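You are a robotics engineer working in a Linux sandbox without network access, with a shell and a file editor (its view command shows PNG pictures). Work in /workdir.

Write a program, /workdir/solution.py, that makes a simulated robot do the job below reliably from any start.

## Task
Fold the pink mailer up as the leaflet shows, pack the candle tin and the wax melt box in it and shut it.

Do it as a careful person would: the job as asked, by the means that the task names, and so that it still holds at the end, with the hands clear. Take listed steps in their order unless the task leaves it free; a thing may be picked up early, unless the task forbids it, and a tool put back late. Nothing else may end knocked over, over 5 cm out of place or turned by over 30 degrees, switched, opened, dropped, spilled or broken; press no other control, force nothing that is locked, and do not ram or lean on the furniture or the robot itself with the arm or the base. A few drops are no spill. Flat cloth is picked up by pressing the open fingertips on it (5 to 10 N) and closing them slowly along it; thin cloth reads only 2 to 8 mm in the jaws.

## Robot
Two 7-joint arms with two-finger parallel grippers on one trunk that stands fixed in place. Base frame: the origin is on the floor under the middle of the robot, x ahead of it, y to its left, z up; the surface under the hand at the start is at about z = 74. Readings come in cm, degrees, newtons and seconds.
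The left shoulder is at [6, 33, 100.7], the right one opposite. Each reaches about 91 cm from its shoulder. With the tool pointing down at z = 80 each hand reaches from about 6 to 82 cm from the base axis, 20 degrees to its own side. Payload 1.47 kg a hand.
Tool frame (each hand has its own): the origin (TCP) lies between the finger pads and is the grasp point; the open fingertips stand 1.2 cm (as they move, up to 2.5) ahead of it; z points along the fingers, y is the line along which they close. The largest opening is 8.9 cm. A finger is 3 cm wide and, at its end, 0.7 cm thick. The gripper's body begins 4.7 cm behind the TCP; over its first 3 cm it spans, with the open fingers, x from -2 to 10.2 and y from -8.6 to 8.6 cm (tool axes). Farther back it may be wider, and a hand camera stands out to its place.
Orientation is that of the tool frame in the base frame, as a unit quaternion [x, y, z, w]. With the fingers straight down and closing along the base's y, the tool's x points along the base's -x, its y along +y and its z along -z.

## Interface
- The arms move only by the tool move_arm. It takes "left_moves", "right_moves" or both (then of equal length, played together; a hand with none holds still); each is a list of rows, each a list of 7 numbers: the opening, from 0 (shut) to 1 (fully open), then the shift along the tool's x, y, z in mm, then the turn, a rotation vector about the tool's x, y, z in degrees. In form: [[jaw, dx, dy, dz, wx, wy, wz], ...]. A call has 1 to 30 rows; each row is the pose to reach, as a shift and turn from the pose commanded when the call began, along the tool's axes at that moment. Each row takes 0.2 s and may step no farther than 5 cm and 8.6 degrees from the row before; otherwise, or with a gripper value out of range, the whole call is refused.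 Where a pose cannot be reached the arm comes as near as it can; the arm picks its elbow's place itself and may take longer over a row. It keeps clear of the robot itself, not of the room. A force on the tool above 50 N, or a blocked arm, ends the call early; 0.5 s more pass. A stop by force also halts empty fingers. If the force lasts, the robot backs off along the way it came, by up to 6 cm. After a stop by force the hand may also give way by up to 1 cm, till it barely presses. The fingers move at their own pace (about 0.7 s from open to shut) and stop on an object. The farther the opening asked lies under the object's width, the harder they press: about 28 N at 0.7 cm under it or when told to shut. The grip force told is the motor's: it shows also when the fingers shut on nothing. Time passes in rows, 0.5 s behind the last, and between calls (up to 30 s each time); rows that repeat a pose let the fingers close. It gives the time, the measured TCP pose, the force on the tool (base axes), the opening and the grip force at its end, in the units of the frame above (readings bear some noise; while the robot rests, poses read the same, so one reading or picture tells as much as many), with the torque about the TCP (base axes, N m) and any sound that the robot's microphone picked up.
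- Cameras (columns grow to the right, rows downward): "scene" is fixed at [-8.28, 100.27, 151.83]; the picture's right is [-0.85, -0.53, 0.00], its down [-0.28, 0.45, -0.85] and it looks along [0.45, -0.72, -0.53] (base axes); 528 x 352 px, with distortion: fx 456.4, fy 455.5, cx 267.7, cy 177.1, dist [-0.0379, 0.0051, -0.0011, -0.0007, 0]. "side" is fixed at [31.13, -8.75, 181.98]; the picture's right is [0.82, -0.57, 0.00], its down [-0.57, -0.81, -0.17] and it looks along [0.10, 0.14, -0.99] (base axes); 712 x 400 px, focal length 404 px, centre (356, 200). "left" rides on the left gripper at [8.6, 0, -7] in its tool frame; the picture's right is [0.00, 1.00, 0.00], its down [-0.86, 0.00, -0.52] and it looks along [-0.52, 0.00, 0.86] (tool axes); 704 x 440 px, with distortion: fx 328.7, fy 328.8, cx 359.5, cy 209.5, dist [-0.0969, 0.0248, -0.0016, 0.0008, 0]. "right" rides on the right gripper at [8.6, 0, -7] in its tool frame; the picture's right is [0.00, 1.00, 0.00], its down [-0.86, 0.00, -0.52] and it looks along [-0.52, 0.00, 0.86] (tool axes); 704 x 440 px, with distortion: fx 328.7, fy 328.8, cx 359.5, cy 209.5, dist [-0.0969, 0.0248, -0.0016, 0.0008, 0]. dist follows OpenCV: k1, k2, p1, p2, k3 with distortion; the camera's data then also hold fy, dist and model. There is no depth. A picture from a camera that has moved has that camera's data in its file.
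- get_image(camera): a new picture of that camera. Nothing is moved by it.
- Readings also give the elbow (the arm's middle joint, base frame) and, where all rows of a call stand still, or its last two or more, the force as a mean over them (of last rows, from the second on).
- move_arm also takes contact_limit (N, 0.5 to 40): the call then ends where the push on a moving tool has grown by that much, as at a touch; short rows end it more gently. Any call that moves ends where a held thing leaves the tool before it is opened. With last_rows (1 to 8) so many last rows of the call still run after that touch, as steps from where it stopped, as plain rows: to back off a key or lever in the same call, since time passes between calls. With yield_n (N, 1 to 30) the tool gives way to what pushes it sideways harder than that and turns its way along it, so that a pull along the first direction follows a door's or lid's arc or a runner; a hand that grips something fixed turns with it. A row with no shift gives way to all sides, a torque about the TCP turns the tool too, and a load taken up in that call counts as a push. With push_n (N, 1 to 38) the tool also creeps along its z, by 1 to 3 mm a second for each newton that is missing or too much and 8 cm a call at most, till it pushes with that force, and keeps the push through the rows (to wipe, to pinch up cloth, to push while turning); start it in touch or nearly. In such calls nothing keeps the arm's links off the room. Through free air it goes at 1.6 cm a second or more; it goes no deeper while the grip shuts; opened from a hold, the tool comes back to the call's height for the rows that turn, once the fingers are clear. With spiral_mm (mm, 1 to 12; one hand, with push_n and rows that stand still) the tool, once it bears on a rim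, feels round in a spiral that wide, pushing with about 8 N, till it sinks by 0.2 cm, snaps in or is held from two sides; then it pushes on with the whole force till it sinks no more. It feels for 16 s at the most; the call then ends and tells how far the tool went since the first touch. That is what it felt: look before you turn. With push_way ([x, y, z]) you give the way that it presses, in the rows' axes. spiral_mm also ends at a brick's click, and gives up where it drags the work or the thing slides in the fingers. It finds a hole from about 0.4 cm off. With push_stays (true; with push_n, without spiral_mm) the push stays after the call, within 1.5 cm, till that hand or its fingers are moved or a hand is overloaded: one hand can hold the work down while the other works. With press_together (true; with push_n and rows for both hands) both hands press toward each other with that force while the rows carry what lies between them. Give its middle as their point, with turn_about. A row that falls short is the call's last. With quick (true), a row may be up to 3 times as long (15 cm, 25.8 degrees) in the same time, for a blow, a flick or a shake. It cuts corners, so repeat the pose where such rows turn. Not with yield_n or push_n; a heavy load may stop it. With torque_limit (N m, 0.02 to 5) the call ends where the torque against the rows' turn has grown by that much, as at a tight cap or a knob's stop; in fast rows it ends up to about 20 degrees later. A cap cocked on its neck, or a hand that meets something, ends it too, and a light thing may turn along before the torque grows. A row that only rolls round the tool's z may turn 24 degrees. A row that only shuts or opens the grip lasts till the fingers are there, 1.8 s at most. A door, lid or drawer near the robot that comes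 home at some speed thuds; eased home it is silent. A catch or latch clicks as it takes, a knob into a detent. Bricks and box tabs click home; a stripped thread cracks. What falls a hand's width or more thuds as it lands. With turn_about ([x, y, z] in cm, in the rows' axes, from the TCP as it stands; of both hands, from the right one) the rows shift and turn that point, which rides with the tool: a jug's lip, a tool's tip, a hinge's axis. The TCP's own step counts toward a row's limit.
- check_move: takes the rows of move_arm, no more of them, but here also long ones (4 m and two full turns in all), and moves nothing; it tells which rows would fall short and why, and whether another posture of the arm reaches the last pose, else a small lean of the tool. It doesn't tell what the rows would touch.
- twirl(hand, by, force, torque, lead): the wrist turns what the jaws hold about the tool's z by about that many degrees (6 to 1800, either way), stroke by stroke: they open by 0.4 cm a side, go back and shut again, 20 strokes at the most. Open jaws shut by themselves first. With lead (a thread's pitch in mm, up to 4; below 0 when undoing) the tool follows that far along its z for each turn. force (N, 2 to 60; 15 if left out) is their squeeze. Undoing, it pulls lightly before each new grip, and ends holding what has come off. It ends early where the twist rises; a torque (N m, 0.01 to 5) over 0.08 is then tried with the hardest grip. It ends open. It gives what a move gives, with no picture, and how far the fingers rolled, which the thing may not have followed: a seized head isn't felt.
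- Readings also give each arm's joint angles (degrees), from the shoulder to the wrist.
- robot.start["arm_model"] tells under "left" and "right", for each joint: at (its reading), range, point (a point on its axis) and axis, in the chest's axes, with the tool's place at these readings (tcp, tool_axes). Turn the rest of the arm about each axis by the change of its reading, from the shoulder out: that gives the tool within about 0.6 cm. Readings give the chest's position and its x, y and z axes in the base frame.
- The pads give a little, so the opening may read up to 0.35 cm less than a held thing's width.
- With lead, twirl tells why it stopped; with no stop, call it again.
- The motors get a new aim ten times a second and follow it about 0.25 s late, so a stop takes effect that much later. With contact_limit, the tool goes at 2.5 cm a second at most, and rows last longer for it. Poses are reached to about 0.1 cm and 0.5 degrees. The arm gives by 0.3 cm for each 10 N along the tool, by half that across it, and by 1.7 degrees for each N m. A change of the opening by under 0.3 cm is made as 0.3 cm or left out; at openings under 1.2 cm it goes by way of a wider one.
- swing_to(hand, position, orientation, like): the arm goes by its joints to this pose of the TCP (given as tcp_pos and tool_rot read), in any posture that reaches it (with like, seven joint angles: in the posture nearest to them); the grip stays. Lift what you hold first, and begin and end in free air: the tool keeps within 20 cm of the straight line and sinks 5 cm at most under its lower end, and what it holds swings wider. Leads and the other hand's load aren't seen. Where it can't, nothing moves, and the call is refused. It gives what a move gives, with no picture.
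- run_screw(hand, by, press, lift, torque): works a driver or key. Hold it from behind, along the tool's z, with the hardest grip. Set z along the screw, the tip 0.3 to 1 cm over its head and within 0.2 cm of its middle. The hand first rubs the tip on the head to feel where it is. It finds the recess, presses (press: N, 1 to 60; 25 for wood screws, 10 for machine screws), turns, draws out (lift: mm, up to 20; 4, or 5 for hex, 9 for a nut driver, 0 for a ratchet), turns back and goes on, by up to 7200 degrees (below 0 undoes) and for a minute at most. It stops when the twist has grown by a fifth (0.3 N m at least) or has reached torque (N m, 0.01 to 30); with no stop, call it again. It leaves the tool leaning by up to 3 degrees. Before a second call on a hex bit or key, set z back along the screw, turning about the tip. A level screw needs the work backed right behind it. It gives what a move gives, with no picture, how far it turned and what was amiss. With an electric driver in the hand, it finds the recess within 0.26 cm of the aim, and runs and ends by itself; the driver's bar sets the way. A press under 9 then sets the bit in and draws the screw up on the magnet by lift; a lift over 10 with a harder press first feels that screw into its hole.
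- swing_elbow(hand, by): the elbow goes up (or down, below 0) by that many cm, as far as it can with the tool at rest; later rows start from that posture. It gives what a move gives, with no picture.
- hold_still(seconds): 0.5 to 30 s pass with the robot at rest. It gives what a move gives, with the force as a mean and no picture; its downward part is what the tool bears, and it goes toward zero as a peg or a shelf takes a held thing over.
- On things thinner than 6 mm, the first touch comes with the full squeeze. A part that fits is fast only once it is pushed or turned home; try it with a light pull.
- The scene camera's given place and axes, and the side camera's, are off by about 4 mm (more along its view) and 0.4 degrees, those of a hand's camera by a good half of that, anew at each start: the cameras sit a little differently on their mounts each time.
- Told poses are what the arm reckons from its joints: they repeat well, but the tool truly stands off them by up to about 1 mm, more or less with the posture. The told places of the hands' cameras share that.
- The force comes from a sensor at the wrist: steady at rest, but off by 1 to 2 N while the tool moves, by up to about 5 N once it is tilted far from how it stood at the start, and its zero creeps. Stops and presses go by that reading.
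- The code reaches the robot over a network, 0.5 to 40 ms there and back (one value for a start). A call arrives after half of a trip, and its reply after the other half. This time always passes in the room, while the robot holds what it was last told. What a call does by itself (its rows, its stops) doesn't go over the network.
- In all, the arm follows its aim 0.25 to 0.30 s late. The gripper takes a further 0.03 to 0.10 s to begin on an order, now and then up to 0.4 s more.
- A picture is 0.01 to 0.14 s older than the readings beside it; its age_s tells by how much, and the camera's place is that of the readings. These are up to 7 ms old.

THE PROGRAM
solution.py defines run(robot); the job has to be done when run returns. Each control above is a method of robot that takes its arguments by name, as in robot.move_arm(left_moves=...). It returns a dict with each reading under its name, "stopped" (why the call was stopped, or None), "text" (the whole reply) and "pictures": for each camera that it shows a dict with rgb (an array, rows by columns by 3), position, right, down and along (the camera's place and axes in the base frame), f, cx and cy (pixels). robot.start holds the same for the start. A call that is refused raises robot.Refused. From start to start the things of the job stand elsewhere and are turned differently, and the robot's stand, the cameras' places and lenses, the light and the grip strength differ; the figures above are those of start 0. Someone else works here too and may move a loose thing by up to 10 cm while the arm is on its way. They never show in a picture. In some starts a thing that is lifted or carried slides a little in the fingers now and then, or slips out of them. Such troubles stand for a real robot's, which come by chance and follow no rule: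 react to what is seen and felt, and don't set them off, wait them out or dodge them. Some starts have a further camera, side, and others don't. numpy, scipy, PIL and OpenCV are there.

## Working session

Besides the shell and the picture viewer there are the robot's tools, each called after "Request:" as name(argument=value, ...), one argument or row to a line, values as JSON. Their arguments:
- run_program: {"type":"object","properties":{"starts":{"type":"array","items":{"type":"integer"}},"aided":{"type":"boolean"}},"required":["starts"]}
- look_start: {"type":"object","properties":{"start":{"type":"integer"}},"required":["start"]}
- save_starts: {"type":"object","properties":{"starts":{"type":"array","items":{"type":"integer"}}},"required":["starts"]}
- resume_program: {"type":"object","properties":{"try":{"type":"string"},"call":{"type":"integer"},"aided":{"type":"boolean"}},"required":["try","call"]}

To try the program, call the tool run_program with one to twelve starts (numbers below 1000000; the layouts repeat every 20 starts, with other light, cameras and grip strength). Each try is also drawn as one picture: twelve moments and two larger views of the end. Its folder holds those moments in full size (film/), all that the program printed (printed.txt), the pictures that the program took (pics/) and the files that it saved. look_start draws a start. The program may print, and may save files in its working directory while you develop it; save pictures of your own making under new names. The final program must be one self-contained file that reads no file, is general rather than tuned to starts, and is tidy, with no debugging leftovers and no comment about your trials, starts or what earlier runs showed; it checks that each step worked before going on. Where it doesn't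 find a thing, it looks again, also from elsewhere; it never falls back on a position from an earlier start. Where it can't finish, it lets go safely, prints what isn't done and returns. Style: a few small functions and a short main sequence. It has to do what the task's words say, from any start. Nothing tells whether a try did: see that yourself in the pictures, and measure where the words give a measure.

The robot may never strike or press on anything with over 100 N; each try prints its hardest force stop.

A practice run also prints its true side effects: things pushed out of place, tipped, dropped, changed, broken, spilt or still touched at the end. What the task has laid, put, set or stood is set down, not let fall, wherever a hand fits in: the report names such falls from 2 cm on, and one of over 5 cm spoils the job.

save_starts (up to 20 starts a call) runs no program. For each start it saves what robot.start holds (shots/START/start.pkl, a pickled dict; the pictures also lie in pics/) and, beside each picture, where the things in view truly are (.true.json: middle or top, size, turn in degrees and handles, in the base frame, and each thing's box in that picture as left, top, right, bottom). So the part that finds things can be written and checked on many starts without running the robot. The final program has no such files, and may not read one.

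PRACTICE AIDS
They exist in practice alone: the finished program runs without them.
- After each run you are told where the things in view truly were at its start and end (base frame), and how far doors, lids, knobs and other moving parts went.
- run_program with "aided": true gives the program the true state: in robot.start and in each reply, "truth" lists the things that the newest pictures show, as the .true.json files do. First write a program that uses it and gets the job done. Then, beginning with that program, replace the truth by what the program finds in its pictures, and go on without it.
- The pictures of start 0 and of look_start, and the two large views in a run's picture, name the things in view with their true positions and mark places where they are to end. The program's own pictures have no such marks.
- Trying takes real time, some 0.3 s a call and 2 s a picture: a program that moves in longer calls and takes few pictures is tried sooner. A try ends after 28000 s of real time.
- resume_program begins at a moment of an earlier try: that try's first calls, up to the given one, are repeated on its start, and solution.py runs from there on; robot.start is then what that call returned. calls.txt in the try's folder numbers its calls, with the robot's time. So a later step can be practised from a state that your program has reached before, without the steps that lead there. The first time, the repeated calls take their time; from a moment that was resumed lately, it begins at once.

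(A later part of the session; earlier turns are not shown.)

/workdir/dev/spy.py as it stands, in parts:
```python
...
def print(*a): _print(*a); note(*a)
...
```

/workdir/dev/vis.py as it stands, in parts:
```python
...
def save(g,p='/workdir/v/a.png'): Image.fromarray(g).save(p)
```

View /workdir/runs/080_start119/film.png

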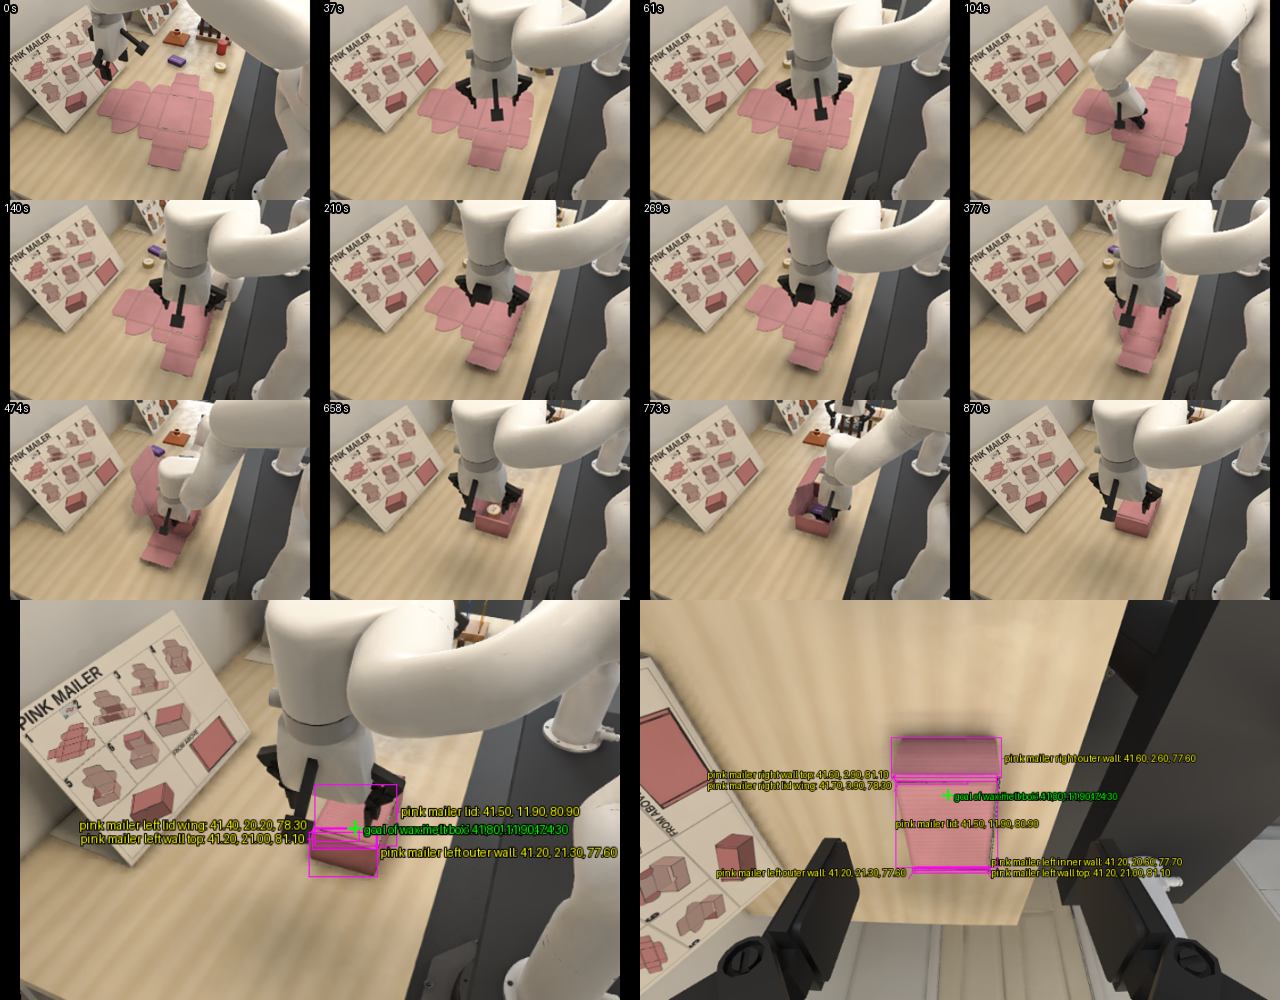

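View /workdir/runs/080_start125/film.png

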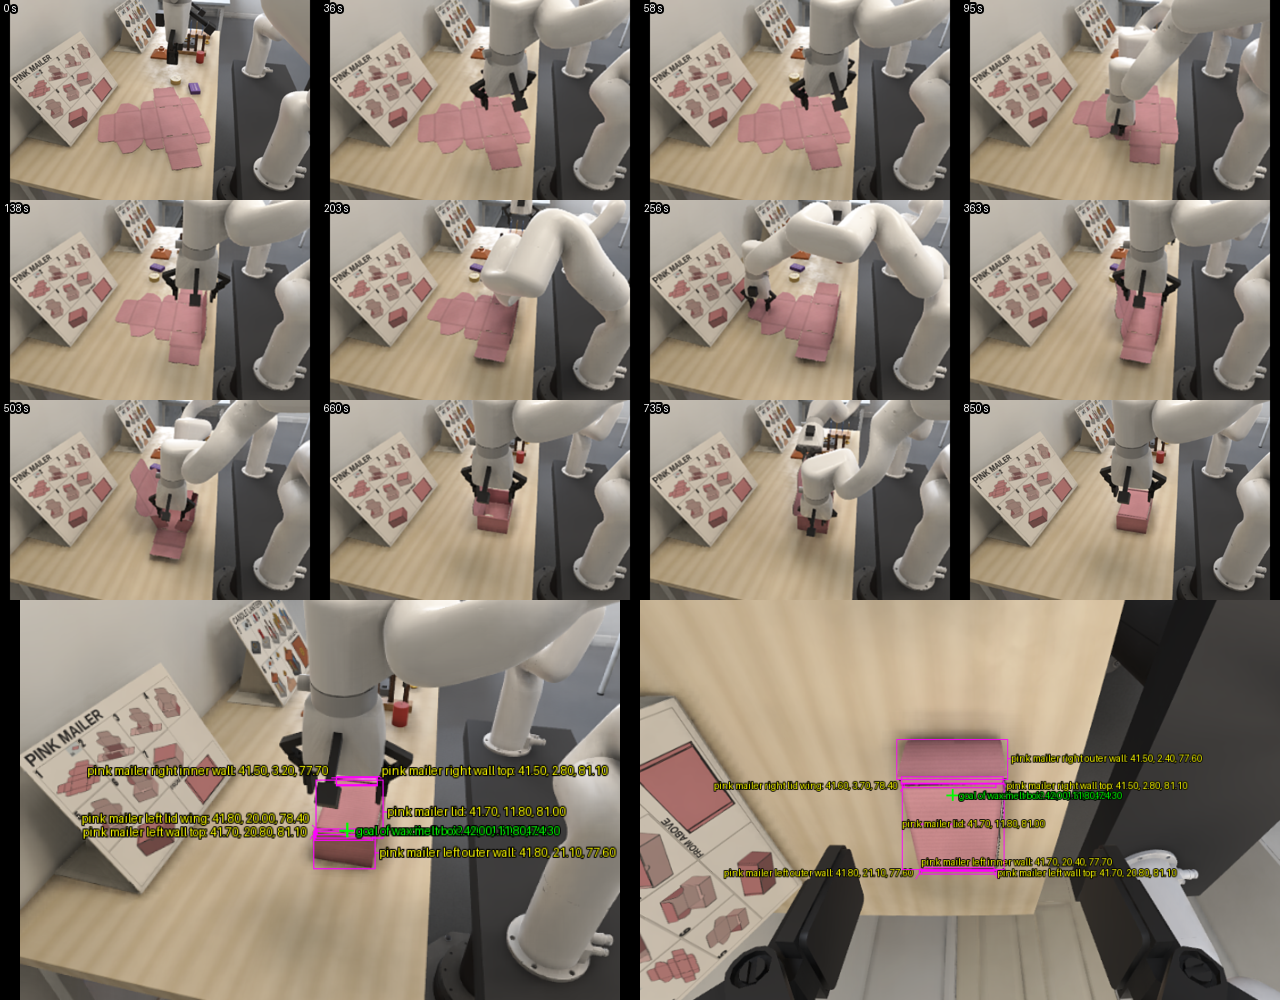

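```bash
cd /workdir && ls runs/080_start119 runs/080_start119/film && ls runs/080_start119/pics | tail -30 && ls runs/080_start125/pics | tail -30
```

```text
runs/080_start119:
calls.txt
film
film.png
pics
printed.txt
solution.py

runs/080_start119/film:
00_0s.png
01_37s.png
02_61s.png
03_104s.png
04_140s.png
05_210s.png
06_269s.png
07_377s.png
08_474s.png
09_658s.png
10_773s.png
11_870s.png
341_right.json
341_right.png
343_right.json
343_right.png
353_left.json
353_left.png
354_right.json
354_right.png
358_right.json
358_right.png
361_left.json
361_left.png
362_right.json
362_right.png
372_left.json
372_left.png
373_right.json
373_right.png
382_left.json
382_left.png
383_right.json
383_right.png
394_left.json
394_left.png
395_right.json
395_right.png
408_left.json
408_left.png
409_right.json
409_right.png
345_right.json
345_right.png
347_right.json
347_right.png
358_left.json
358_left.png
359_right.json
359_right.png
362_right.json
362_right.png
365_left.json
365_left.png
366_right.json
366_right.png
377_left.json
377_left.png
378_right.json
378_right.png
387_left.json
387_left.png
388_right.json
388_right.png
398_left.json
398_left.png
399_right.json
399_right.png
412_left.json
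412_left.png
413_right.json
413_right.png
```

```bash
cd /workdir && python3 - <<'E'
from PIL import Image
import glob
rows=[]
for s in (119,125):
    fs=sorted(glob.glob(f'runs/080_start{s}/pics/*.png'))
    pick=[fs[-11],fs[-4],fs[-3]]
    print(pick)
    rows.append([Image.open(f).resize((528,330)) for f in pick])
im=Image.new('RGB',(528*3,660))
for j,r in enumerate(rows):
    for i,p in enumerate(r): im.paste(p,(528*i,330*j))
im.save('v/chk080.png')
E
```

```text
['runs/080_start119/pics/358_right.png', 'runs/080_start119/pics/394_left.png', 'runs/080_start119/pics/395_right.png']
['runs/080_start125/pics/362_right.png', 'runs/080_start125/pics/398_left.png', 'runs/080_start125/pics/399_right.png']
```

View /workdir/v/chk080.png

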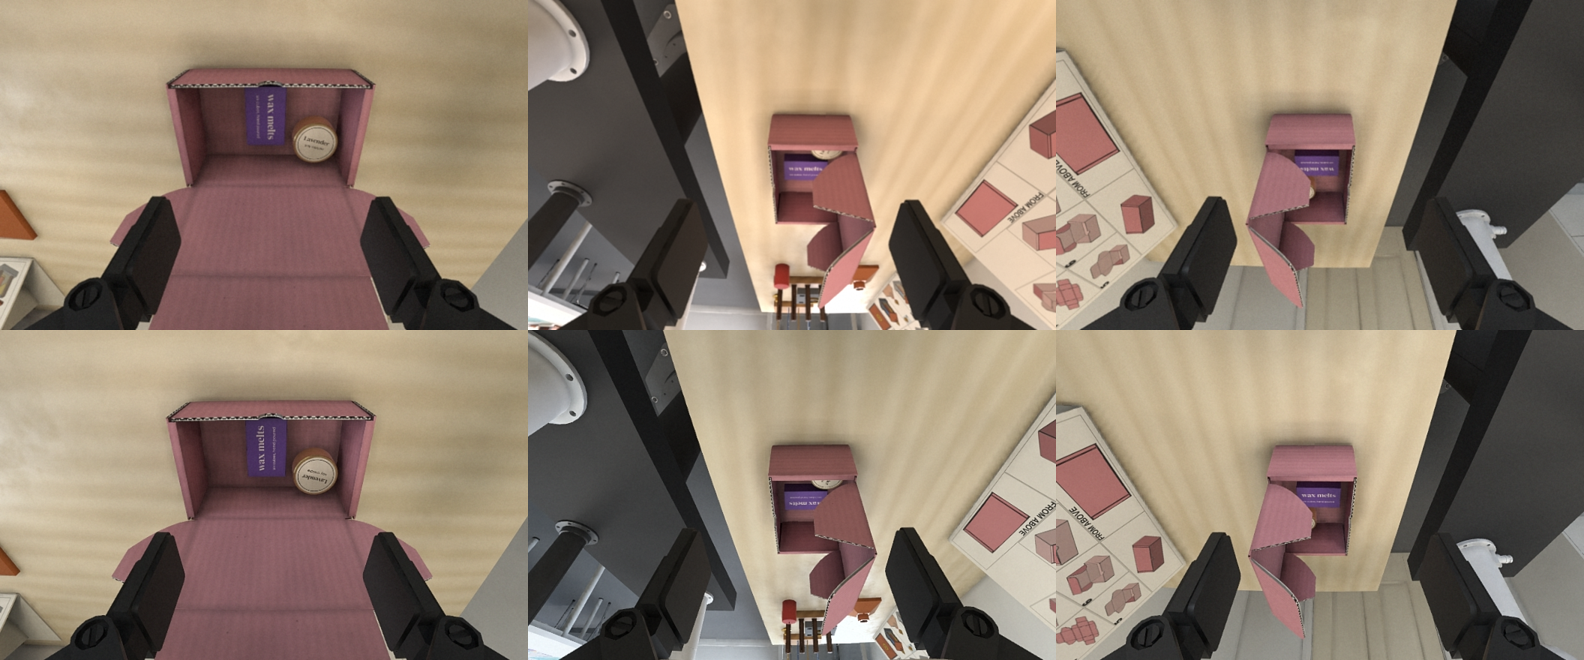

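Request:
run_program(
  starts=[126,127,128,129,130,131,132,133,134,135],
)

```text
start 126: the program ran to its end; ended at 834 s after 341 calls; force stops 0; side effects: none; picture: runs/081_start126/film.png
truly, at the start (base frame, cm): pink mailer middle [38.9, 25.4, 74.1], turned -128.0 degrees; candle tin middle [39.2, -11.4, 75.3], turned 171.0 degrees; pink mailer inside top [39.2, 25.1, 74.3], turned -128.0 degrees; wax melt box middle [50.3, -7.8, 75.0], turned -5.0 degrees; pink mailer right lid wing middle [46.3, 5.7, 74.1], turned to 0.0 degrees (shut 90.0, open 0.0); pink mailer left wall top middle [49.2, 38.4, 74.1], turned to 0.0 degrees (shut 90.0, open 0.0); pink mailer left inner wall middle [51.5, 41.3, 74.1], turned to 0.0 degrees (shut 90.0, open 0.0); pink mailer left outer wall middle [46.8, 35.4, 74.1], turned to -0.0 degrees (shut 90.0, open 0.0); pink mailer left front ear middle [39.0, 39.9, 74.1], turned to -0.0 degrees (shut 90.0, open 0.0); pink mailer right back ear middle [38.7, 10.8, 74.1], turned to 0.0 degrees (shut 90.0, open 0.0); pink mailer left back ear middle [53.0, 28.8, 74.1], turned to 0.0 degrees (shut 90.0, open 0.0); pink mailer tuck flap middle [59.7, 8.8, 74.1], turned to -0.0 degrees (shut 90.0, open 0.0); pink mailer lid middle [53.0, 14.1, 74.1], turned to -0.0 degrees (shut 90.0, open 0.0); pink mailer front wall middle [31.8, 31.0, 74.1], turned to 0.0 degrees (shut 90.0, open 0.0); pink mailer back wall middle [46.0, 19.7, 74.1], turned to -0.0 degrees (shut 90.0, open 0.0); pink mailer right inner wall middle [26.2, 9.5, 74.1], turned to 0.0 degrees (shut 90.0, open 0.0)
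truly, at the end (base frame, cm): pink mailer middle [41.5, 11.8, 74.1], turned -90.0 degrees; candle tin middle [44.0, 17.1, 75.6], turned -86.0 degrees; pink mailer inside top [41.9, 11.8, 74.3], turned -90.0 degrees; wax melt box middle [41.0, 11.2, 75.3], turned 1.0 degrees; pink mailer left wall top middle [41.5, 20.8, 81.1], turned to 86.0 degrees (shut 90.0, open 0.0); pink mailer right wall top middle [41.6, 2.8, 81.1], turned to 86.4 degrees (shut 90.0, open 0.0); pink mailer left lid wing middle [41.6, 20.0, 78.3], turned to 89.1 degrees (shut 90.0, open 0.0); pink mailer left outer wall middle [41.5, 21.2, 77.6], turned to 89.6 degrees (shut 90.0, open 0.0); pink mailer right lid wing middle [41.7, 3.7, 78.3], turned to 92.0 degrees (shut 90.0, open 0.0); pink mailer right outer wall middle [41.6, 2.4, 77.6], turned to 89.6 degrees (shut 90.0, open 0.0); pink mailer left front ear middle [38.3, 20.8, 77.5], turned to 89.5 degrees (shut 90.0, open 0.0); pink mailer left inner wall middle [41.5, 20.4, 77.7], turned to 93.3 degrees (shut 90.0, open 0.0); pink mailer right front ear middle [38.4, 2.8, 77.5], turned to 89.5 degrees (shut 90.0, open 0.0); pink mailer right inner wall middle [41.6, 3.2, 77.7], turned to 93.0 degrees (shut 90.0, open 0.0); pink mailer left back ear middle [44.5, 20.8, 77.4], turned to 89.5 degrees (shut 90.0, open 0.0); pink mailer right back ear middle [44.7, 2.8, 77.4], turned to 89.5 degrees (shut 90.0, open 0.0)
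truly, parts that move: pink mailer right lid wing turns from 90 (shut) to 0 (open) degrees: 0 at the start, 0 to 157.2 on the way, 92 at the end; pink mailer left wall top turns from 90 (shut) to 0 (open) degrees: 0 at the start, -0.7 to 88.1 on the way, 86 at the end; pink mailer left inner wall turns from 90 (shut) to 0 (open) degrees: 0 at the start, 0 to 121.8 on the way, 93.3 at the end; pink mailer left outer wall turns from 90 (shut) to 0 (open) degrees: -0 at the start, -0.1 to 90.4 on the way, 89.6 at the end; pink mailer left front ear turns from 90 (shut) to 0 (open) degrees: -0 at the start, -4.5 to 151.8 on the way, 89.5 at the end; pink mailer right back ear turns from 90 (shut) to 0 (open) degrees: 0 at the start, -3.1 to 140 on the way, 89.5 at the end; pink mailer left back ear turns from 90 (shut) to 0 (open) degrees: 0 at the start, -1.2 to 147.6 on the way, 89.5 at the end; pink mailer tuck flap turns from 90 (shut) to 0 (open) degrees: -0 at the start, -38 to 111.9 on the way, 89.2 at the end
The mailer is folded, packed and shut.

start 127: the program ran to its end; ended at 815 s after 332 calls; force stops 0; side effects: none; picture: runs/081_start127/film.png
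truly, at the start (base frame, cm): pink mailer middle [34.7, 5.0, 74.1], turned -85.0 degrees; candle tin middle [47.1, -19.6, 75.3], turned -72.0 degrees; pink mailer inside top [35.1, 5.1, 74.3], turned -85.0 degrees; wax melt box middle [33.5, -30.1, 75.0], turned 132.0 degrees; pink mailer left lid wing middle [51.6, 17.4, 74.1], turned to 0.0 degrees (shut 90.0, open 0.0); pink mailer back wall middle [43.8, 5.9, 74.1], turned to -0.0 degrees (shut 90.0, open 0.0); pink mailer lid middle [52.7, 6.7, 74.1], turned to -0.0 degrees (shut 90.0, open 0.0); pink mailer left back ear middle [42.5, 17.3, 74.1], turned to 0.0 degrees (shut 90.0, open 0.0); pink mailer tuck flap middle [61.2, 7.5, 74.1], turned to -0.0 degrees (shut 90.0, open 0.0); pink mailer left outer wall middle [33.5, 17.8, 74.1], turned to -0.0 degrees (shut 90.0, open 0.0); pink mailer right lid wing middle [53.7, -4.0, 74.1], turned to 0.0 degrees (shut 90.0, open 0.0); pink mailer left wall top middle [33.1, 21.5, 74.1], turned to 0.0 degrees (shut 90.0, open 0.0); pink mailer right back ear middle [44.7, -5.6, 74.1], turned to 0.0 degrees (shut 90.0, open 0.0); pink mailer left inner wall middle [32.8, 25.2, 74.1], turned to 0.0 degrees (shut 90.0, open 0.0); pink mailer right outer wall middle [35.9, -7.7, 74.1], turned to -0.0 degrees (shut 90.0, open 0.0); pink mailer left front ear middle [24.7, 15.6, 74.1], turned to -0.0 degrees (shut 90.0, open 0.0)
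truly, at the end (base frame, cm): pink mailer middle [41.7, 11.9, 74.1], turned -89.0 degrees; candle tin middle [44.4, 17.4, 75.6], turned 48.0 degrees; pink mailer inside top [42.1, 11.9, 74.3], turned -89.0 degrees; wax melt box middle [41.3, 11.4, 75.3], turned -180.0 degrees; pink mailer right wall top middle [41.8, 2.9, 81.1], turned to 84.1 degrees (shut 90.0, open 0.0); pink mailer left wall top middle [41.6, 21.0, 81.1], turned to 87.2 degrees (shut 90.0, open 0.0); pink mailer left lid wing middle [41.7, 20.2, 78.4], turned to 89.1 degrees (shut 90.0, open 0.0); pink mailer right lid wing middle [41.8, 3.8, 78.4], turned to 91.9 degrees (shut 90.0, open 0.0); pink mailer right outer wall middle [41.8, 2.6, 77.6], turned to 89.6 degrees (shut 90.0, open 0.0); pink mailer left outer wall middle [41.6, 21.3, 77.6], turned to 89.6 degrees (shut 90.0, open 0.0); pink mailer right front ear middle [38.6, 2.9, 77.5], turned to 89.5 degrees (shut 90.0, open 0.0); pink mailer right inner wall middle [41.8, 3.3, 77.7], turned to 95.3 degrees (shut 90.0, open 0.0); pink mailer left front ear middle [38.4, 20.9, 77.5], turned to 89.5 degrees (shut 90.0, open 0.0); pink mailer left inner wall middle [41.6, 20.6, 77.7], turned to 92.2 degrees (shut 90.0, open 0.0); pink mailer left back ear middle [44.6, 21.0, 77.4], turned to 89.5 degrees (shut 90.0, open 0.0); pink mailer right back ear middle [44.8, 3.0, 77.4], turned to 89.5 degrees (shut 90.0, open 0.0)
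truly, parts that move: pink mailer left lid wing turns from 90 (shut) to 0 (open) degrees: 0 at the start, -1.5 to 160.4 on the way, 89.1 at the end; pink mailer back wall turns from 90 (shut) to 0 (open) degrees: -0 at the start, -0 to 136.6 on the way, 90 at the end; pink mailer lid turns from 90 (shut) to 0 (open) degrees: -0 at the start, -1.3 to 89.7 on the way, 89.7 at the end; pink mailer left back ear turns from 90 (shut) to 0 (open) degrees: 0 at the start, -1.2 to 148.6 on the way, 89.5 at the end; pink mailer tuck flap turns from 90 (shut) to 0 (open) degrees: -0 at the start, -39.9 to 113.6 on the way, 90 at the end; pink mailer left outer wall turns from 90 (shut) to 0 (open) degrees: -0 at the start, -0.1 to 90.4 on the way, 89.6 at the end; pink mailer right lid wing turns from 90 (shut) to 0 (open) degrees: 0 at the start, 0 to 157.5 on the way, 91.9 at the end; pink mailer left wall top turns from 90 (shut) to 0 (open) degrees: 0 at the start, -0.8 to 88.9 on the way, 87.2 at the end
The mailer is folded, packed and shut.

start 128: the program ran to its end; ended at 870 s after 365 calls; force stops 0; side effects: none; picture: runs/081_start128/film.png
truly, at the start (base frame, cm): pink mailer middle [32.7, 17.1, 74.1], turned -84.0 degrees; candle tin middle [36.3, -13.2, 75.3], turned -56.0 degrees; pink mailer inside top [33.1, 17.1, 74.3], turned -84.0 degrees; wax melt box middle [52.3, -5.0, 75.0], turned -87.0 degrees; pink mailer left back ear middle [40.4, 29.5, 74.1], turned to 0.0 degrees (shut 90.0, open 0.0); pink mailer left lid wing middle [49.5, 29.6, 74.1], turned to 0.0 degrees (shut 90.0, open 0.0); pink mailer left outer wall middle [31.4, 29.8, 74.1], turned to -0.0 degrees (shut 90.0, open 0.0); pink mailer left wall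 top middle [31.0, 33.6, 74.1], turned to 0.0 degrees (shut 90.0, open 0.0); pink mailer back wall middle [41.7, 18.0, 74.1], turned to -0.0 degrees (shut 90.0, open 0.0); pink mailer lid middle [50.6, 18.9, 74.1], turned to -0.0 degrees (shut 90.0, open 0.0); pink mailer left inner wall middle [30.6, 37.3, 74.1], turned to 0.0 degrees (shut 90.0, open 0.0); pink mailer right inner wall middle [34.7, -3.1, 74.1], turned to 0.0 degrees (shut 90.0, open 0.0); pink mailer tuck flap middle [59.1, 19.8, 74.1], turned to -0.0 degrees (shut 90.0, open 0.0); pink mailer right wall top middle [34.3, 0.6, 74.1], turned to 0.0 degrees (shut 90.0, open 0.0); pink mailer right outer wall middle [34.0, 4.4, 74.1], turned to -0.0 degrees (shut 90.0, open 0.0); pink mailer left front ear middle [22.6, 27.6, 74.1], turned to -0.0 degrees (shut 90.0, open 0.0)
truly, at the end (base frame, cm): pink mailer middle [41.3, 12.3, 74.1], turned -90.0 degrees; candle tin middle [43.6, 17.7, 75.6], turned 21.0 degrees; pink mailer inside top [41.7, 12.3, 74.3], turned -90.0 degrees; wax melt box middle [40.6, 11.7, 75.3], turned 0.0 degrees; pink mailer left wall top middle [41.2, 21.3, 81.1], turned to 87.4 degrees (shut 90.0, open 0.0); pink mailer right wall top middle [41.3, 3.3, 81.1], turned to 89.0 degrees (shut 90.0, open 0.0); pink mailer left lid wing middle [41.3, 20.5, 78.4], turned to 90.3 degrees (shut 90.0, open 0.0); pink mailer right lid wing middle [41.4, 4.3, 78.4], turned to 92.9 degrees (shut 90.0, open 0.0); pink mailer left outer wall middle [41.2, 21.7, 77.6], turned to 89.6 degrees (shut 90.0, open 0.0); pink mailer right outer wall middle [41.3, 3.0, 77.6], turned to 89.6 degrees (shut 90.0, open 0.0); pink mailer left front ear middle [38.0, 21.3, 77.5], turned to 89.5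 degrees (shut 90.0, open 0.0); pink mailer right front ear middle [38.1, 3.3, 77.5], turned to 89.5 degrees (shut 90.0, open 0.0); pink mailer left inner wall middle [41.2, 21.0, 77.7], turned to 92.0 degrees (shut 90.0, open 0.0); pink mailer right inner wall middle [41.3, 3.7, 77.7], turned to 90.4 degrees (shut 90.0, open 0.0); pink mailer left back ear middle [44.3, 21.3, 77.4], turned to 89.5 degrees (shut 90.0, open 0.0); pink mailer right back ear middle [44.4, 3.3, 77.4], turned to 89.5 degrees (shut 90.0, open 0.0)
truly, parts that move: pink mailer left back ear turns from 90 (shut) to 0 (open) degrees: 0 at the start, -1.4 to 148.2 on the way, 89.5 at the end; pink mailer left lid wing turns from 90 (shut) to 0 (open) degrees: 0 at the start, -2.1 to 158.3 on the way, 90.3 at the end; pink mailer left outer wall turns from 90 (shut) to 0 (open) degrees: -0 at the start, -0.1 to 90.4 on the way, 89.6 at the end; pink mailer left wall top turns from 90 (shut) to 0 (open) degrees: 0 at the start, -0.9 to 89.1 on the way, 87.4 at the end; pink mailer back wall turns from 90 (shut) to 0 (open) degrees: -0 at the start, -0 to 135.6 on the way, 90 at the end; pink mailer lid turns from 90 (shut) to 0 (open) degrees: -0 at the start, -2.6 to 90.1 on the way, 90.1 at the end; pink mailer left inner wall turns from 90 (shut) to 0 (open) degrees: 0 at the start, 0 to 122 on the way, 92 at the end; pink mailer right inner wall turns from 90 (shut) to 0 (open) degrees: 0 at the start, 0 to 124.6 on the way, 90.4 at the end
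The mailer is folded, packed and shut.

start 129: the program ran to its end; ended at 877 s after 358 calls; force stops 0; side effects: none; picture: runs/081_start129/film.png
truly, at the start (base frame, cm): pink mailer middle [39.6, 17.5, 74.1], turned -87.0 degrees; candle tin middle [43.9, -16.3, 75.3], turned 21.0 degrees; pink mailer inside top [40.0, 17.5, 74.3], turned -87.0 degrees; wax melt box middle [65.0, -4.6, 75.0], turned -135.0 degrees; pink mailer right inner wall middle [40.7, -2.8, 74.1], turned to 0.0 degrees (shut 90.0, open 0.0); red pillar candle middle [35.9, -34.0, 77.5], turned 90.0 degrees; pink mailer right wall top middle [40.5, 0.9, 74.1], turned to 0.0 degrees (shut 90.0, open 0.0); pink mailer left outer wall middle [38.9, 30.2, 74.1], turned to -0.0 degrees (shut 90.0, open 0.0); pink mailer right outer wall middle [40.3, 4.7, 74.1], turned to -0.0 degrees (shut 90.0, open 0.0); pink mailer left back ear middle [47.9, 29.5, 74.1], turned to 0.0 degrees (shut 90.0, open 0.0); pink mailer back wall middle [48.7, 18.0, 74.1], turned to -0.0 degrees (shut 90.0, open 0.0); pink mailer left wall top middle [38.7, 34.0, 74.1], turned to 0.0 degrees (shut 90.0, open 0.0); pink mailer left front ear middle [30.0, 28.5, 74.1], turned to -0.0 degrees (shut 90.0, open 0.0); pink mailer front wall middle [30.5, 17.0, 74.1], turned to 0.0 degrees (shut 90.0, open 0.0); grooved post middle [44.2, -44.0, 80.8], turned -90.0 degrees; grooved post middle [39.7, -44.0, 80.8], turned -90.0 degrees
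truly, at the end (base frame, cm): pink mailer middle [41.2, 12.1, 74.1], turned -88.0 degrees; candle tin middle [43.4, 17.6, 75.6], turned 109.0 degrees; pink mailer inside top [41.6, 12.1, 74.3], turned -88.0 degrees; wax melt box middle [40.7, 11.7, 75.3], turned 2.0 degrees; pink mailer right wall top middle [41.5, 3.1, 81.1], turned to 85.5 degrees (shut 90.0, open 0.0); pink mailer left wall top middle [40.9, 21.1, 81.1], turned to 86.4 degrees (shut 90.0, open 0.0); pink mailer right lid wing middle [41.6, 4.1, 78.4], turned to 92.8 degrees (shut 90.0, open 0.0); pink mailer left lid wing middle [41.0, 20.4, 78.4], turned to 89.1 degrees (shut 90.0, open 0.0); pink mailer right outer wall middle [41.6, 2.8, 77.6], turned to 89.6 degrees (shut 90.0, open 0.0); pink mailer left outer wall middle [40.9, 21.5, 77.6], turned to 89.6 degrees (shut 90.0, open 0.0); pink mailer right front ear middle [38.4, 3.0, 77.5], turned to 89.5 degrees (shut 90.0, open 0.0); pink mailer right inner wall middle [41.5, 3.5, 77.7], turned to 93.8 degrees (shut 90.0, open 0.0); pink mailer left front ear middle [37.7, 21.0, 77.5], turned to 89.5 degrees (shut 90.0, open 0.0); pink mailer left inner wall middle [40.9, 20.8, 77.7], turned to 93.0 degrees (shut 90.0, open 0.0); pink mailer right back ear middle [44.6, 3.2, 77.4], turned to 89.5 degrees (shut 90.0, open 0.0); pink mailer left back ear middle [44.0, 21.2, 77.4], turned to 89.5 degrees (shut 90.0, open 0.0)
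truly, parts that move: pink mailer right inner wall turns from 90 (shut) to 0 (open) degrees: 0 at the start, 0 to 123.9 on the way, 93.8 at the end; pink mailer right wall top turns from 90 (shut) to 0 (open) degrees: 0 at the start, -1.5 to 88.3 on the way, 85.5 at the end; pink mailer left outer wall turns from 90 (shut) to 0 (open) degrees: -0 at the start, -0.1 to 90.4 on the way, 89.6 at the end; pink mailer right outer wall turns from 90 (shut) to 0 (open) degrees: -0 at the start, -1.9 to 96.3 on the way, 89.6 at the end; pink mailer left back ear turns from 90 (shut) to 0 (open) degrees: 0 at the start, -1.3 to 147.6 on the way, 89.5 at the end; pink mailer back wall turns from 90 (shut) to 0 (open) degrees: -0 at the start, -0 to 136.3 on the way, 89.9 at the end; pink mailer left wall top turns from 90 (shut) to 0 (open) degrees: 0 at the start, -0.6 to 88.3 on the way, 86.4 at the end; pink mailer left front ear turns from 90 (shut) to 0 (open) degrees: -0 at the start, -3.8 to 151.2 on the way, 89.5 at the end
The mailer is folded, packed and shut.

start 130: the program ran to its end; ended at 798 s after 318 calls; force stops 0; side effects: none; picture: runs/081_start130/film.png
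truly, at the start (base frame, cm): pink mailer middle [44.6, 2.2, 74.1], turned -94.0 degrees; candle tin middle [60.6, -27.4, 75.3], turned 86.0 degrees; pink mailer inside top [45.0, 2.1, 74.3], turned -94.0 degrees; wax melt box middle [62.7, -16.9, 75.0], turned -20.0 degrees; pink mailer left outer wall middle [45.5, 14.9, 74.1], turned to -0.0 degrees (shut 90.0, open 0.0); pink mailer left wall top middle [45.8, 18.7, 74.1], turned to 0.0 degrees (shut 90.0, open 0.0); pink mailer left front ear middle [36.5, 14.3, 74.1], turned to -0.0 degrees (shut 90.0, open 0.0); pink mailer left back ear middle [54.3, 13.0, 74.1], turned to 0.0 degrees (shut 90.0, open 0.0); pink mailer left inner wall middle [46.0, 22.4, 74.1], turned to 0.0 degrees (shut 90.0, open 0.0); pink mailer front wall middle [35.5, 2.8, 74.1], turned to 0.0 degrees (shut 90.0, open 0.0); pink mailer back wall middle [53.7, 1.5, 74.1], turned to -0.0 degrees (shut 90.0, open 0.0); pink mailer left lid wing middle [63.3, 11.6, 74.1], turned to 0.0 degrees (shut 90.0, open 0.0); pink mailer lid middle [62.6, 0.9, 74.1], turned to -0.0 degrees (shut 90.0, open 0.0); pink mailer right outer wall middle [43.7, -10.6, 74.1], turned to -0.0 degrees (shut 90.0, open 0.0); pink mailer right front ear middle [34.8, -8.7, 74.1], turned to -0.0 degrees (shut 90.0, open 0.0); pink mailer right back ear middle [52.7, -10.0, 74.1], turned to 0.0 degrees (shut 90.0, open 0.0)
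truly, at the end (base frame, cm): pink mailer middle [41.4, 11.8, 74.1], turned -90.0 degrees; candle tin middle [43.9, 17.1, 75.6], turned 165.0 degrees; pink mailer inside top [41.8, 11.8, 74.3], turned -90.0 degrees; wax melt box middle [40.7, 11.3, 75.3], turned 1.0 degrees; pink mailer right wall top middle [41.5, 2.8, 81.1], turned to 86.8 degrees (shut 90.0, open 0.0); pink mailer left wall top middle [41.3, 20.8, 81.1], turned to 85.9 degrees (shut 90.0, open 0.0); pink mailer left lid wing middle [41.4, 20.0, 78.4], turned to 90.8 degrees (shut 90.0, open 0.0); pink mailer right lid wing middle [41.5, 3.9, 78.4], turned to 97.3 degrees (shut 90.0, open 0.0); pink mailer right outer wall middle [41.5, 2.5, 77.6], turned to 89.6 degrees (shut 90.0, open 0.0); pink mailer left outer wall middle [41.3, 21.2, 77.6], turned to 89.6 degrees (shut 90.0, open 0.0); pink mailer right front ear middle [38.3, 2.8, 77.5], turned to 89.5 degrees (shut 90.0, open 0.0); pink mailer right inner wall middle [41.5, 3.2, 77.7], turned to 92.6 degrees (shut 90.0, open 0.0); pink mailer left front ear middle [38.1, 20.8, 77.5], turned to 89.5 degrees (shut 90.0, open 0.0); pink mailer left inner wall middle [41.3, 20.5, 77.7], turned to 93.5 degrees (shut 90.0, open 0.0); pink mailer right back ear middle [44.5, 2.8, 77.4], turned to 89.5 degrees (shut 90.0, open 0.0); pink mailer left back ear middle [44.4, 20.9, 77.4], turned to 89.5 degrees (shut 90.0, open 0.0)
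truly, parts that move: pink mailer left outer wall turns from 90 (shut) to 0 (open) degrees: -0 at the start, -0.1 to 90.4 on the way, 89.6 at the end; pink mailer left wall top turns from 90 (shut) to 0 (open) degrees: 0 at the start, -0.9 to 87.9 on the way, 85.9 at the end; pink mailer left front ear turns from 90 (shut) to 0 (open) degrees: -0 at the start, -2.9 to 150.9 on the way, 89.5 at the end; pink mailer left back ear turns from 90 (shut) to 0 (open) degrees: 0 at the start, -1.4 to 148 on the way, 89.5 at the end; pink mailer left inner wall turns from 90 (shut) to 0 (open) degrees: 0 at the start, 0 to 121.3 on the way, 93.5 at the end; pink mailer front wall turns from 90 (shut) to 0 (open) degrees: 0 at the start, 0 to 136.1 on the way, 89.3 at the end; pink mailer back wall turns from 90 (shut) to 0 (open) degrees: -0 at the start, -0 to 135.5 on the way, 90.4 at the end; pink mailer left lid wing turns from 90 (shut) to 0 (open) degrees: 0 at the start, -2.6 to 160.2 on the way, 90.8 at the end
The mailer is folded, packed and shut.

start 131: the program ran to its end; ended at 883 s after 369 calls; force stops 0; side effects: none; picture: runs/081_start131/film.png
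truly, at the start (base frame, cm): pink mailer middle [36.4, 23.0, 74.1], turned -70.0 degrees; candle tin middle [57.9, 8.4, 75.3], turned 80.0 degrees; pink mailer inside top [36.7, 23.1, 74.3], turned -70.0 degrees; wax melt box middle [51.4, -16.0, 75.0], turned 52.0 degrees; pink mailer right inner wall middle [43.2, 3.9, 74.1], turned to 0.0 degrees (shut 90.0, open 0.0); pink mailer left lid wing middle [49.7, 39.2, 74.1], turned to 0.0 degrees (shut 90.0, open 0.0); pink mailer left back ear middle [40.9, 36.9, 74.1], turned to 0.0 degrees (shut 90.0, open 0.0); pink mailer right wall top middle [41.9, 7.4, 74.1], turned to 0.0 degrees (shut 90.0, open 0.0); pink mailer lid middle [53.3, 29.1, 74.1], turned to -0.0 degrees (shut 90.0, open 0.0); pink mailer right outer wall middle [40.7, 10.9, 74.1], turned to -0.0 degrees (shut 90.0, open 0.0); pink mailer back wall middle [44.9, 26.1, 74.1], turned to -0.0 degrees (shut 90.0, open 0.0); pink mailer left wall top middle [30.8, 38.6, 74.1], turned to 0.0 degrees (shut 90.0, open 0.0); pink mailer left outer wall middle [32.0, 35.0, 74.1], turned to -0.0 degrees (shut 90.0, open 0.0); pink mailer tuck flap middle [61.4, 32.0, 74.1], turned to -0.0 degrees (shut 90.0, open 0.0); pink mailer left inner wall middle [29.5, 42.1, 74.1], turned to 0.0 degrees (shut 90.0, open 0.0); pink mailer right front ear middle [31.8, 9.1, 74.1], turned to -0.0 degrees (shut 90.0, open 0.0)
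truly, at the end (base frame, cm): pink mailer middle [41.6, 11.7, 74.1], turned -90.0 degrees; candle tin middle [44.2, 17.0, 75.6], turned -176.0 degrees; pink mailer inside top [42.0, 11.6, 74.3], turned -90.0 degrees; wax melt box middle [40.9, 11.1, 75.3], turned 180.0 degrees; pink mailer right wall top middle [41.5, 2.6, 81.1], turned to 86.7 degrees (shut 90.0, open 0.0); pink mailer left wall top middle [41.6, 20.7, 81.1], turned to 87.7 degrees (shut 90.0, open 0.0); pink mailer left lid wing middle [41.7, 19.8, 78.4], turned to 90.1 degrees (shut 90.0, open 0.0); pink mailer right lid wing middle [41.6, 3.6, 78.4], turned to 93.0 degrees (shut 90.0, open 0.0); pink mailer right outer wall middle [41.5, 2.3, 77.6], turned to 89.6 degrees (shut 90.0, open 0.0); pink mailer left outer wall middle [41.6, 21.0, 77.6], turned to 89.6 degrees (shut 90.0, open 0.0); pink mailer right front ear middle [38.3, 2.7, 77.5], turned to 89.5 degrees (shut 90.0, open 0.0); pink mailer left front ear middle [38.4, 20.7, 77.5], turned to 89.5 degrees (shut 90.0, open 0.0); pink mailer right inner wall middle [41.5, 3.0, 77.7], turned to 92.7 degrees (shut 90.0, open 0.0); pink mailer left inner wall middle [41.6, 20.3, 77.7], turned to 91.7 degrees (shut 90.0, open 0.0); pink mailer right back ear middle [44.6, 2.6, 77.4], turned to 89.5 degrees (shut 90.0, open 0.0); pink mailer left back ear middle [44.7, 20.6, 77.4], turned to 89.5 degrees (shut 90.0, open 0.0)
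truly, parts that move: pink mailer right inner wall turns from 90 (shut) to 0 (open) degrees: 0 at the start, 0 to 123.9 on the way, 92.7 at the end; pink mailer left lid wing turns from 90 (shut) to 0 (open) degrees: 0 at the start, -1.5 to 161.8 on the way, 90.1 at the end; pink mailer left back ear turns from 90 (shut) to 0 (open) degrees: 0 at the start, -1.3 to 148.9 on the way, 89.5 at the end; pink mailer right wall top turns from 90 (shut) to 0 (open) degrees: 0 at the start, -0.7 to 89.5 on the way, 86.7 at the end; pink mailer lid turns from 90 (shut) to 0 (open) degrees: -0 at the start, -1.4 to 90.2 on the way, 90.2 at the end; pink mailer right outer wall turns from 90 (shut) to 0 (open) degrees: -0 at the start, -2.9 to 90.4 on the way, 89.6 at the end; pink mailer back wall turns from 90 (shut) to 0 (open) degrees: -0 at the start, -0.1 to 136.4 on the way, 90.2 at the end; pink mailer left wall top turns from 90 (shut) to 0 (open) degrees: 0 at the start, -0.9 to 89.4 on the way, 87.7 at the end
The mailer is folded, packed and shut.

start 132: the program ran to its end; ended at 867 s after 353 calls; force stops 0; side effects: none; picture: runs/081_start132/film.png
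truly, at the start (base frame, cm): pink mailer middle [36.9, 20.5, 74.1], turned -77.0 degrees; candle tin middle [30.8, -1.6, 75.3], turned -97.0 degrees; pink mailer inside top [37.3, 20.6, 74.3], turned -77.0 degrees; wax melt box middle [34.6, -18.9, 75.0], turned 8.0 degrees; pink mailer left lid wing middle [52.1, 35.0, 74.1], turned to 0.0 degrees (shut 90.0, open 0.0); pink mailer lid middle [54.5, 24.5, 74.1], turned to -0.0 degrees (shut 90.0, open 0.0); pink mailer tuck flap middle [62.9, 26.4, 74.1], turned to -0.0 degrees (shut 90.0, open 0.0); pink mailer left back ear middle [43.1, 33.7, 74.1], turned to 0.0 degrees (shut 90.0, open 0.0); pink mailer back wall middle [45.8, 22.5, 74.1], turned to -0.0 degrees (shut 90.0, open 0.0); pink mailer right lid wing middle [56.9, 14.0, 74.1], turned to 0.0 degrees (shut 90.0, open 0.0); pink mailer left outer wall middle [34.1, 33.0, 74.1], turned to -0.0 degrees (shut 90.0, open 0.0); pink mailer right inner wall middle [41.4, 0.7, 74.1], turned to 0.0 degrees (shut 90.0, open 0.0); pink mailer left wall top middle [33.2, 36.7, 74.1], turned to 0.0 degrees (shut 90.0, open 0.0); pink mailer right wall top middle [40.6, 4.3, 74.1], turned to 0.0 degrees (shut 90.0, open 0.0); pink mailer left inner wall middle [32.4, 40.3, 74.1], turned to 0.0 degrees (shut 90.0, open 0.0); leaflet middle [83.2, 22.0, 87.3], turned -90.0 degrees
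truly, at the end (base frame, cm): pink mailer middle [41.1, 11.6, 74.1], turned -90.0 degrees; candle tin middle [43.8, 16.8, 75.6], turned -15.0 degrees; pink mailer inside top [41.5, 11.6, 74.3], turned -90.0 degrees; wax melt box middle [40.6, 11.0, 75.3], turned 179.0 degrees; pink mailer left wall top middle [41.1, 20.6, 81.1], turned to 86.4 degrees (shut 90.0, open 0.0); pink mailer right wall top middle [41.0, 2.5, 81.1], turned to 86.0 degrees (shut 90.0, open 0.0); pink mailer left lid wing middle [41.2, 19.7, 78.3], turned to 90.9 degrees (shut 90.0, open 0.0); pink mailer left outer wall middle [41.1, 20.9, 77.6], turned to 89.6 degrees (shut 90.0, open 0.0); pink mailer right lid wing middle [41.1, 3.5, 78.3], turned to 92.2 degrees (shut 90.0, open 0.0); pink mailer right outer wall middle [41.0, 2.2, 77.6], turned to 89.6 degrees (shut 90.0, open 0.0); pink mailer left front ear middle [37.9, 20.6, 77.5], turned to 89.5 degrees (shut 90.0, open 0.0); pink mailer left inner wall middle [41.1, 20.2, 77.7], turned to 93.0 degrees (shut 90.0, open 0.0); pink mailer right front ear middle [37.8, 2.6, 77.5], turned to 89.5 degrees (shut 90.0, open 0.0); pink mailer right inner wall middle [41.0, 2.9, 77.7], turned to 93.4 degrees (shut 90.0, open 0.0); pink mailer left back ear middle [44.2, 20.6, 77.4], turned to 89.5 degrees (shut 90.0, open 0.0); pink mailer right back ear middle [44.1, 2.5, 77.4], turned to 89.5 degrees (shut 90.0, open 0.0)
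truly, parts that move: pink mailer left lid wing turns from 90 (shut) to 0 (open) degrees: 0 at the start, -2.4 to 159.3 on the way, 90.9 at the end; pink mailer lid turns from 90 (shut) to 0 (open) degrees: -0 at the start, -2.8 to 90.5 on the way, 90.5 at the end; pink mailer tuck flap turns from 90 (shut) to 0 (open) degrees: -0 at the start, -36.9 to 111.5 on the way, 89.1 at the end; pink mailer left back ear turns from 90 (shut) to 0 (open) degrees: 0 at the start, -1.3 to 150.8 on the way, 89.5 at the end; pink mailer back wall turns from 90 (shut) to 0 (open) degrees: -0 at the start, -0 to 136.2 on the way, 90 at the end; pink mailer right lid wing turns from 90 (shut) to 0 (open) degrees: 0 at the start, 0 to 158 on the way, 92.2 at the end; pink mailer left outer wall turns from 90 (shut) to 0 (open) degrees: -0 at the start, -0.1 to 90.4 on the way, 89.6 at the end; pink mailer right inner wall turns from 90 (shut) to 0 (open) degrees: 0 at the start, 0 to 125 on the way, 93.4 at the end
The mailer is folded, packed and shut.

start 133: the program ran to its end; ended at 877 s after 358 calls; force stops 0; side effects: none; picture: runs/081_start133/film.png
truly, at the start (base frame, cm): pink mailer middle [37.6, 18.8, 74.1], turned -74.0 degrees; candle tin middle [58.3, -2.2, 75.3], turned -8.0 degrees; pink mailer inside top [38.0, 18.9, 74.3], turned -74.0 degrees; wax melt box middle [31.1, -21.4, 75.0], turned -34.0 degrees; pink mailer right inner wall middle [43.0, -0.8, 74.1], turned to 0.0 degrees (shut 90.0, open 0.0); pink mailer right wall top middle [42.0, 2.8, 74.1], turned to 0.0 degrees (shut 90.0, open 0.0); pink mailer left back ear middle [43.2, 32.3, 74.1], turned to 0.0 degrees (shut 90.0, open 0.0); pink mailer right outer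 wall middle [41.0, 6.5, 74.1], turned to -0.0 degrees (shut 90.0, open 0.0); pink mailer left outer wall middle [34.2, 31.1, 74.1], turned to -0.0 degrees (shut 90.0, open 0.0); pink mailer left lid wing middle [52.1, 34.0, 74.1], turned to 0.0 degrees (shut 90.0, open 0.0); pink mailer left wall top middle [33.2, 34.8, 74.1], turned to 0.0 degrees (shut 90.0, open 0.0); pink mailer back wall middle [46.4, 21.2, 74.1], turned to -0.0 degrees (shut 90.0, open 0.0); pink mailer right back ear middle [49.3, 10.1, 74.1], turned to 0.0 degrees (shut 90.0, open 0.0); pink mailer left inner wall middle [32.2, 38.4, 74.1], turned to 0.0 degrees (shut 90.0, open 0.0); pink mailer right front ear middle [32.0, 5.3, 74.1], turned to -0.0 degrees (shut 90.0, open 0.0); pink mailer lid middle [55.0, 23.6, 74.1], turned to -0.0 degrees (shut 90.0, open 0.0)
truly, at the end (base frame, cm): pink mailer middle [41.0, 11.7, 74.1], turned -90.0 degrees; candle tin middle [43.8, 17.0, 75.6], turned 93.0 degrees; pink mailer inside top [41.4, 11.7, 74.3], turned -90.0 degrees; wax melt box middle [40.3, 11.2, 75.3], turned -1.0 degrees; pink mailer right wall top middle [41.0, 2.7, 81.1], turned to 85.6 degrees (shut 90.0, open 0.0); pink mailer left wall top middle [41.1, 20.7, 81.1], turned to 86.0 degrees (shut 90.0, open 0.0); pink mailer right lid wing middle [41.0, 3.6, 78.5], turned to 92.9 degrees (shut 90.0, open 0.0); pink mailer left lid wing middle [41.2, 19.8, 78.5], turned to 90.6 degrees (shut 90.0, open 0.0); pink mailer right outer wall middle [41.0, 2.3, 77.6], turned to 89.6 degrees (shut 90.0, open 0.0); pink mailer left outer wall middle [41.1, 21.0, 77.6], turned to 89.6 degrees (shut 90.0, open 0.0); pink mailer right front ear middle [37.8, 2.7, 77.5], turned to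 89.5 degrees (shut 90.0, open 0.0); pink mailer right inner wall middle [41.0, 3.0, 77.7], turned to 93.8 degrees (shut 90.0, open 0.0); pink mailer left front ear middle [37.9, 20.7, 77.5], turned to 89.5 degrees (shut 90.0, open 0.0); pink mailer left inner wall middle [41.1, 20.3, 77.7], turned to 93.4 degrees (shut 90.0, open 0.0); pink mailer right back ear middle [44.1, 2.6, 77.4], turned to 89.5 degrees (shut 90.0, open 0.0); pink mailer left back ear middle [44.2, 20.7, 77.4], turned to 89.5 degrees (shut 90.0, open 0.0)
truly, parts that move: pink mailer right inner wall turns from 90 (shut) to 0 (open) degrees: 0 at the start, 0 to 123.6 on the way, 93.8 at the end; pink mailer right wall top turns from 90 (shut) to 0 (open) degrees: 0 at the start, -0.6 to 88.6 on the way, 85.6 at the end; pink mailer left back ear turns from 90 (shut) to 0 (open) degrees: 0 at the start, -1.3 to 148.1 on the way, 89.5 at the end; pink mailer right outer wall turns from 90 (shut) to 0 (open) degrees: -0 at the start, -3.3 to 96.2 on the way, 89.6 at the end; pink mailer left outer wall turns from 90 (shut) to 0 (open) degrees: -0 at the start, -0.1 to 90.4 on the way, 89.6 at the end; pink mailer left lid wing turns from 90 (shut) to 0 (open) degrees: 0 at the start, -2.9 to 158.2 on the way, 90.6 at the end; pink mailer left wall top turns from 90 (shut) to 0 (open) degrees: 0 at the start, -1 to 88 on the way, 86 at the end; pink mailer back wall turns from 90 (shut) to 0 (open) degrees: -0 at the start, -0 to 136.1 on the way, 89.7 at the end
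The mailer is folded, packed and shut.

start 134: the program ran to its end; ended at 838 s after 341 calls; force stops 0; side effects: none; picture: runs/081_start134/film.png
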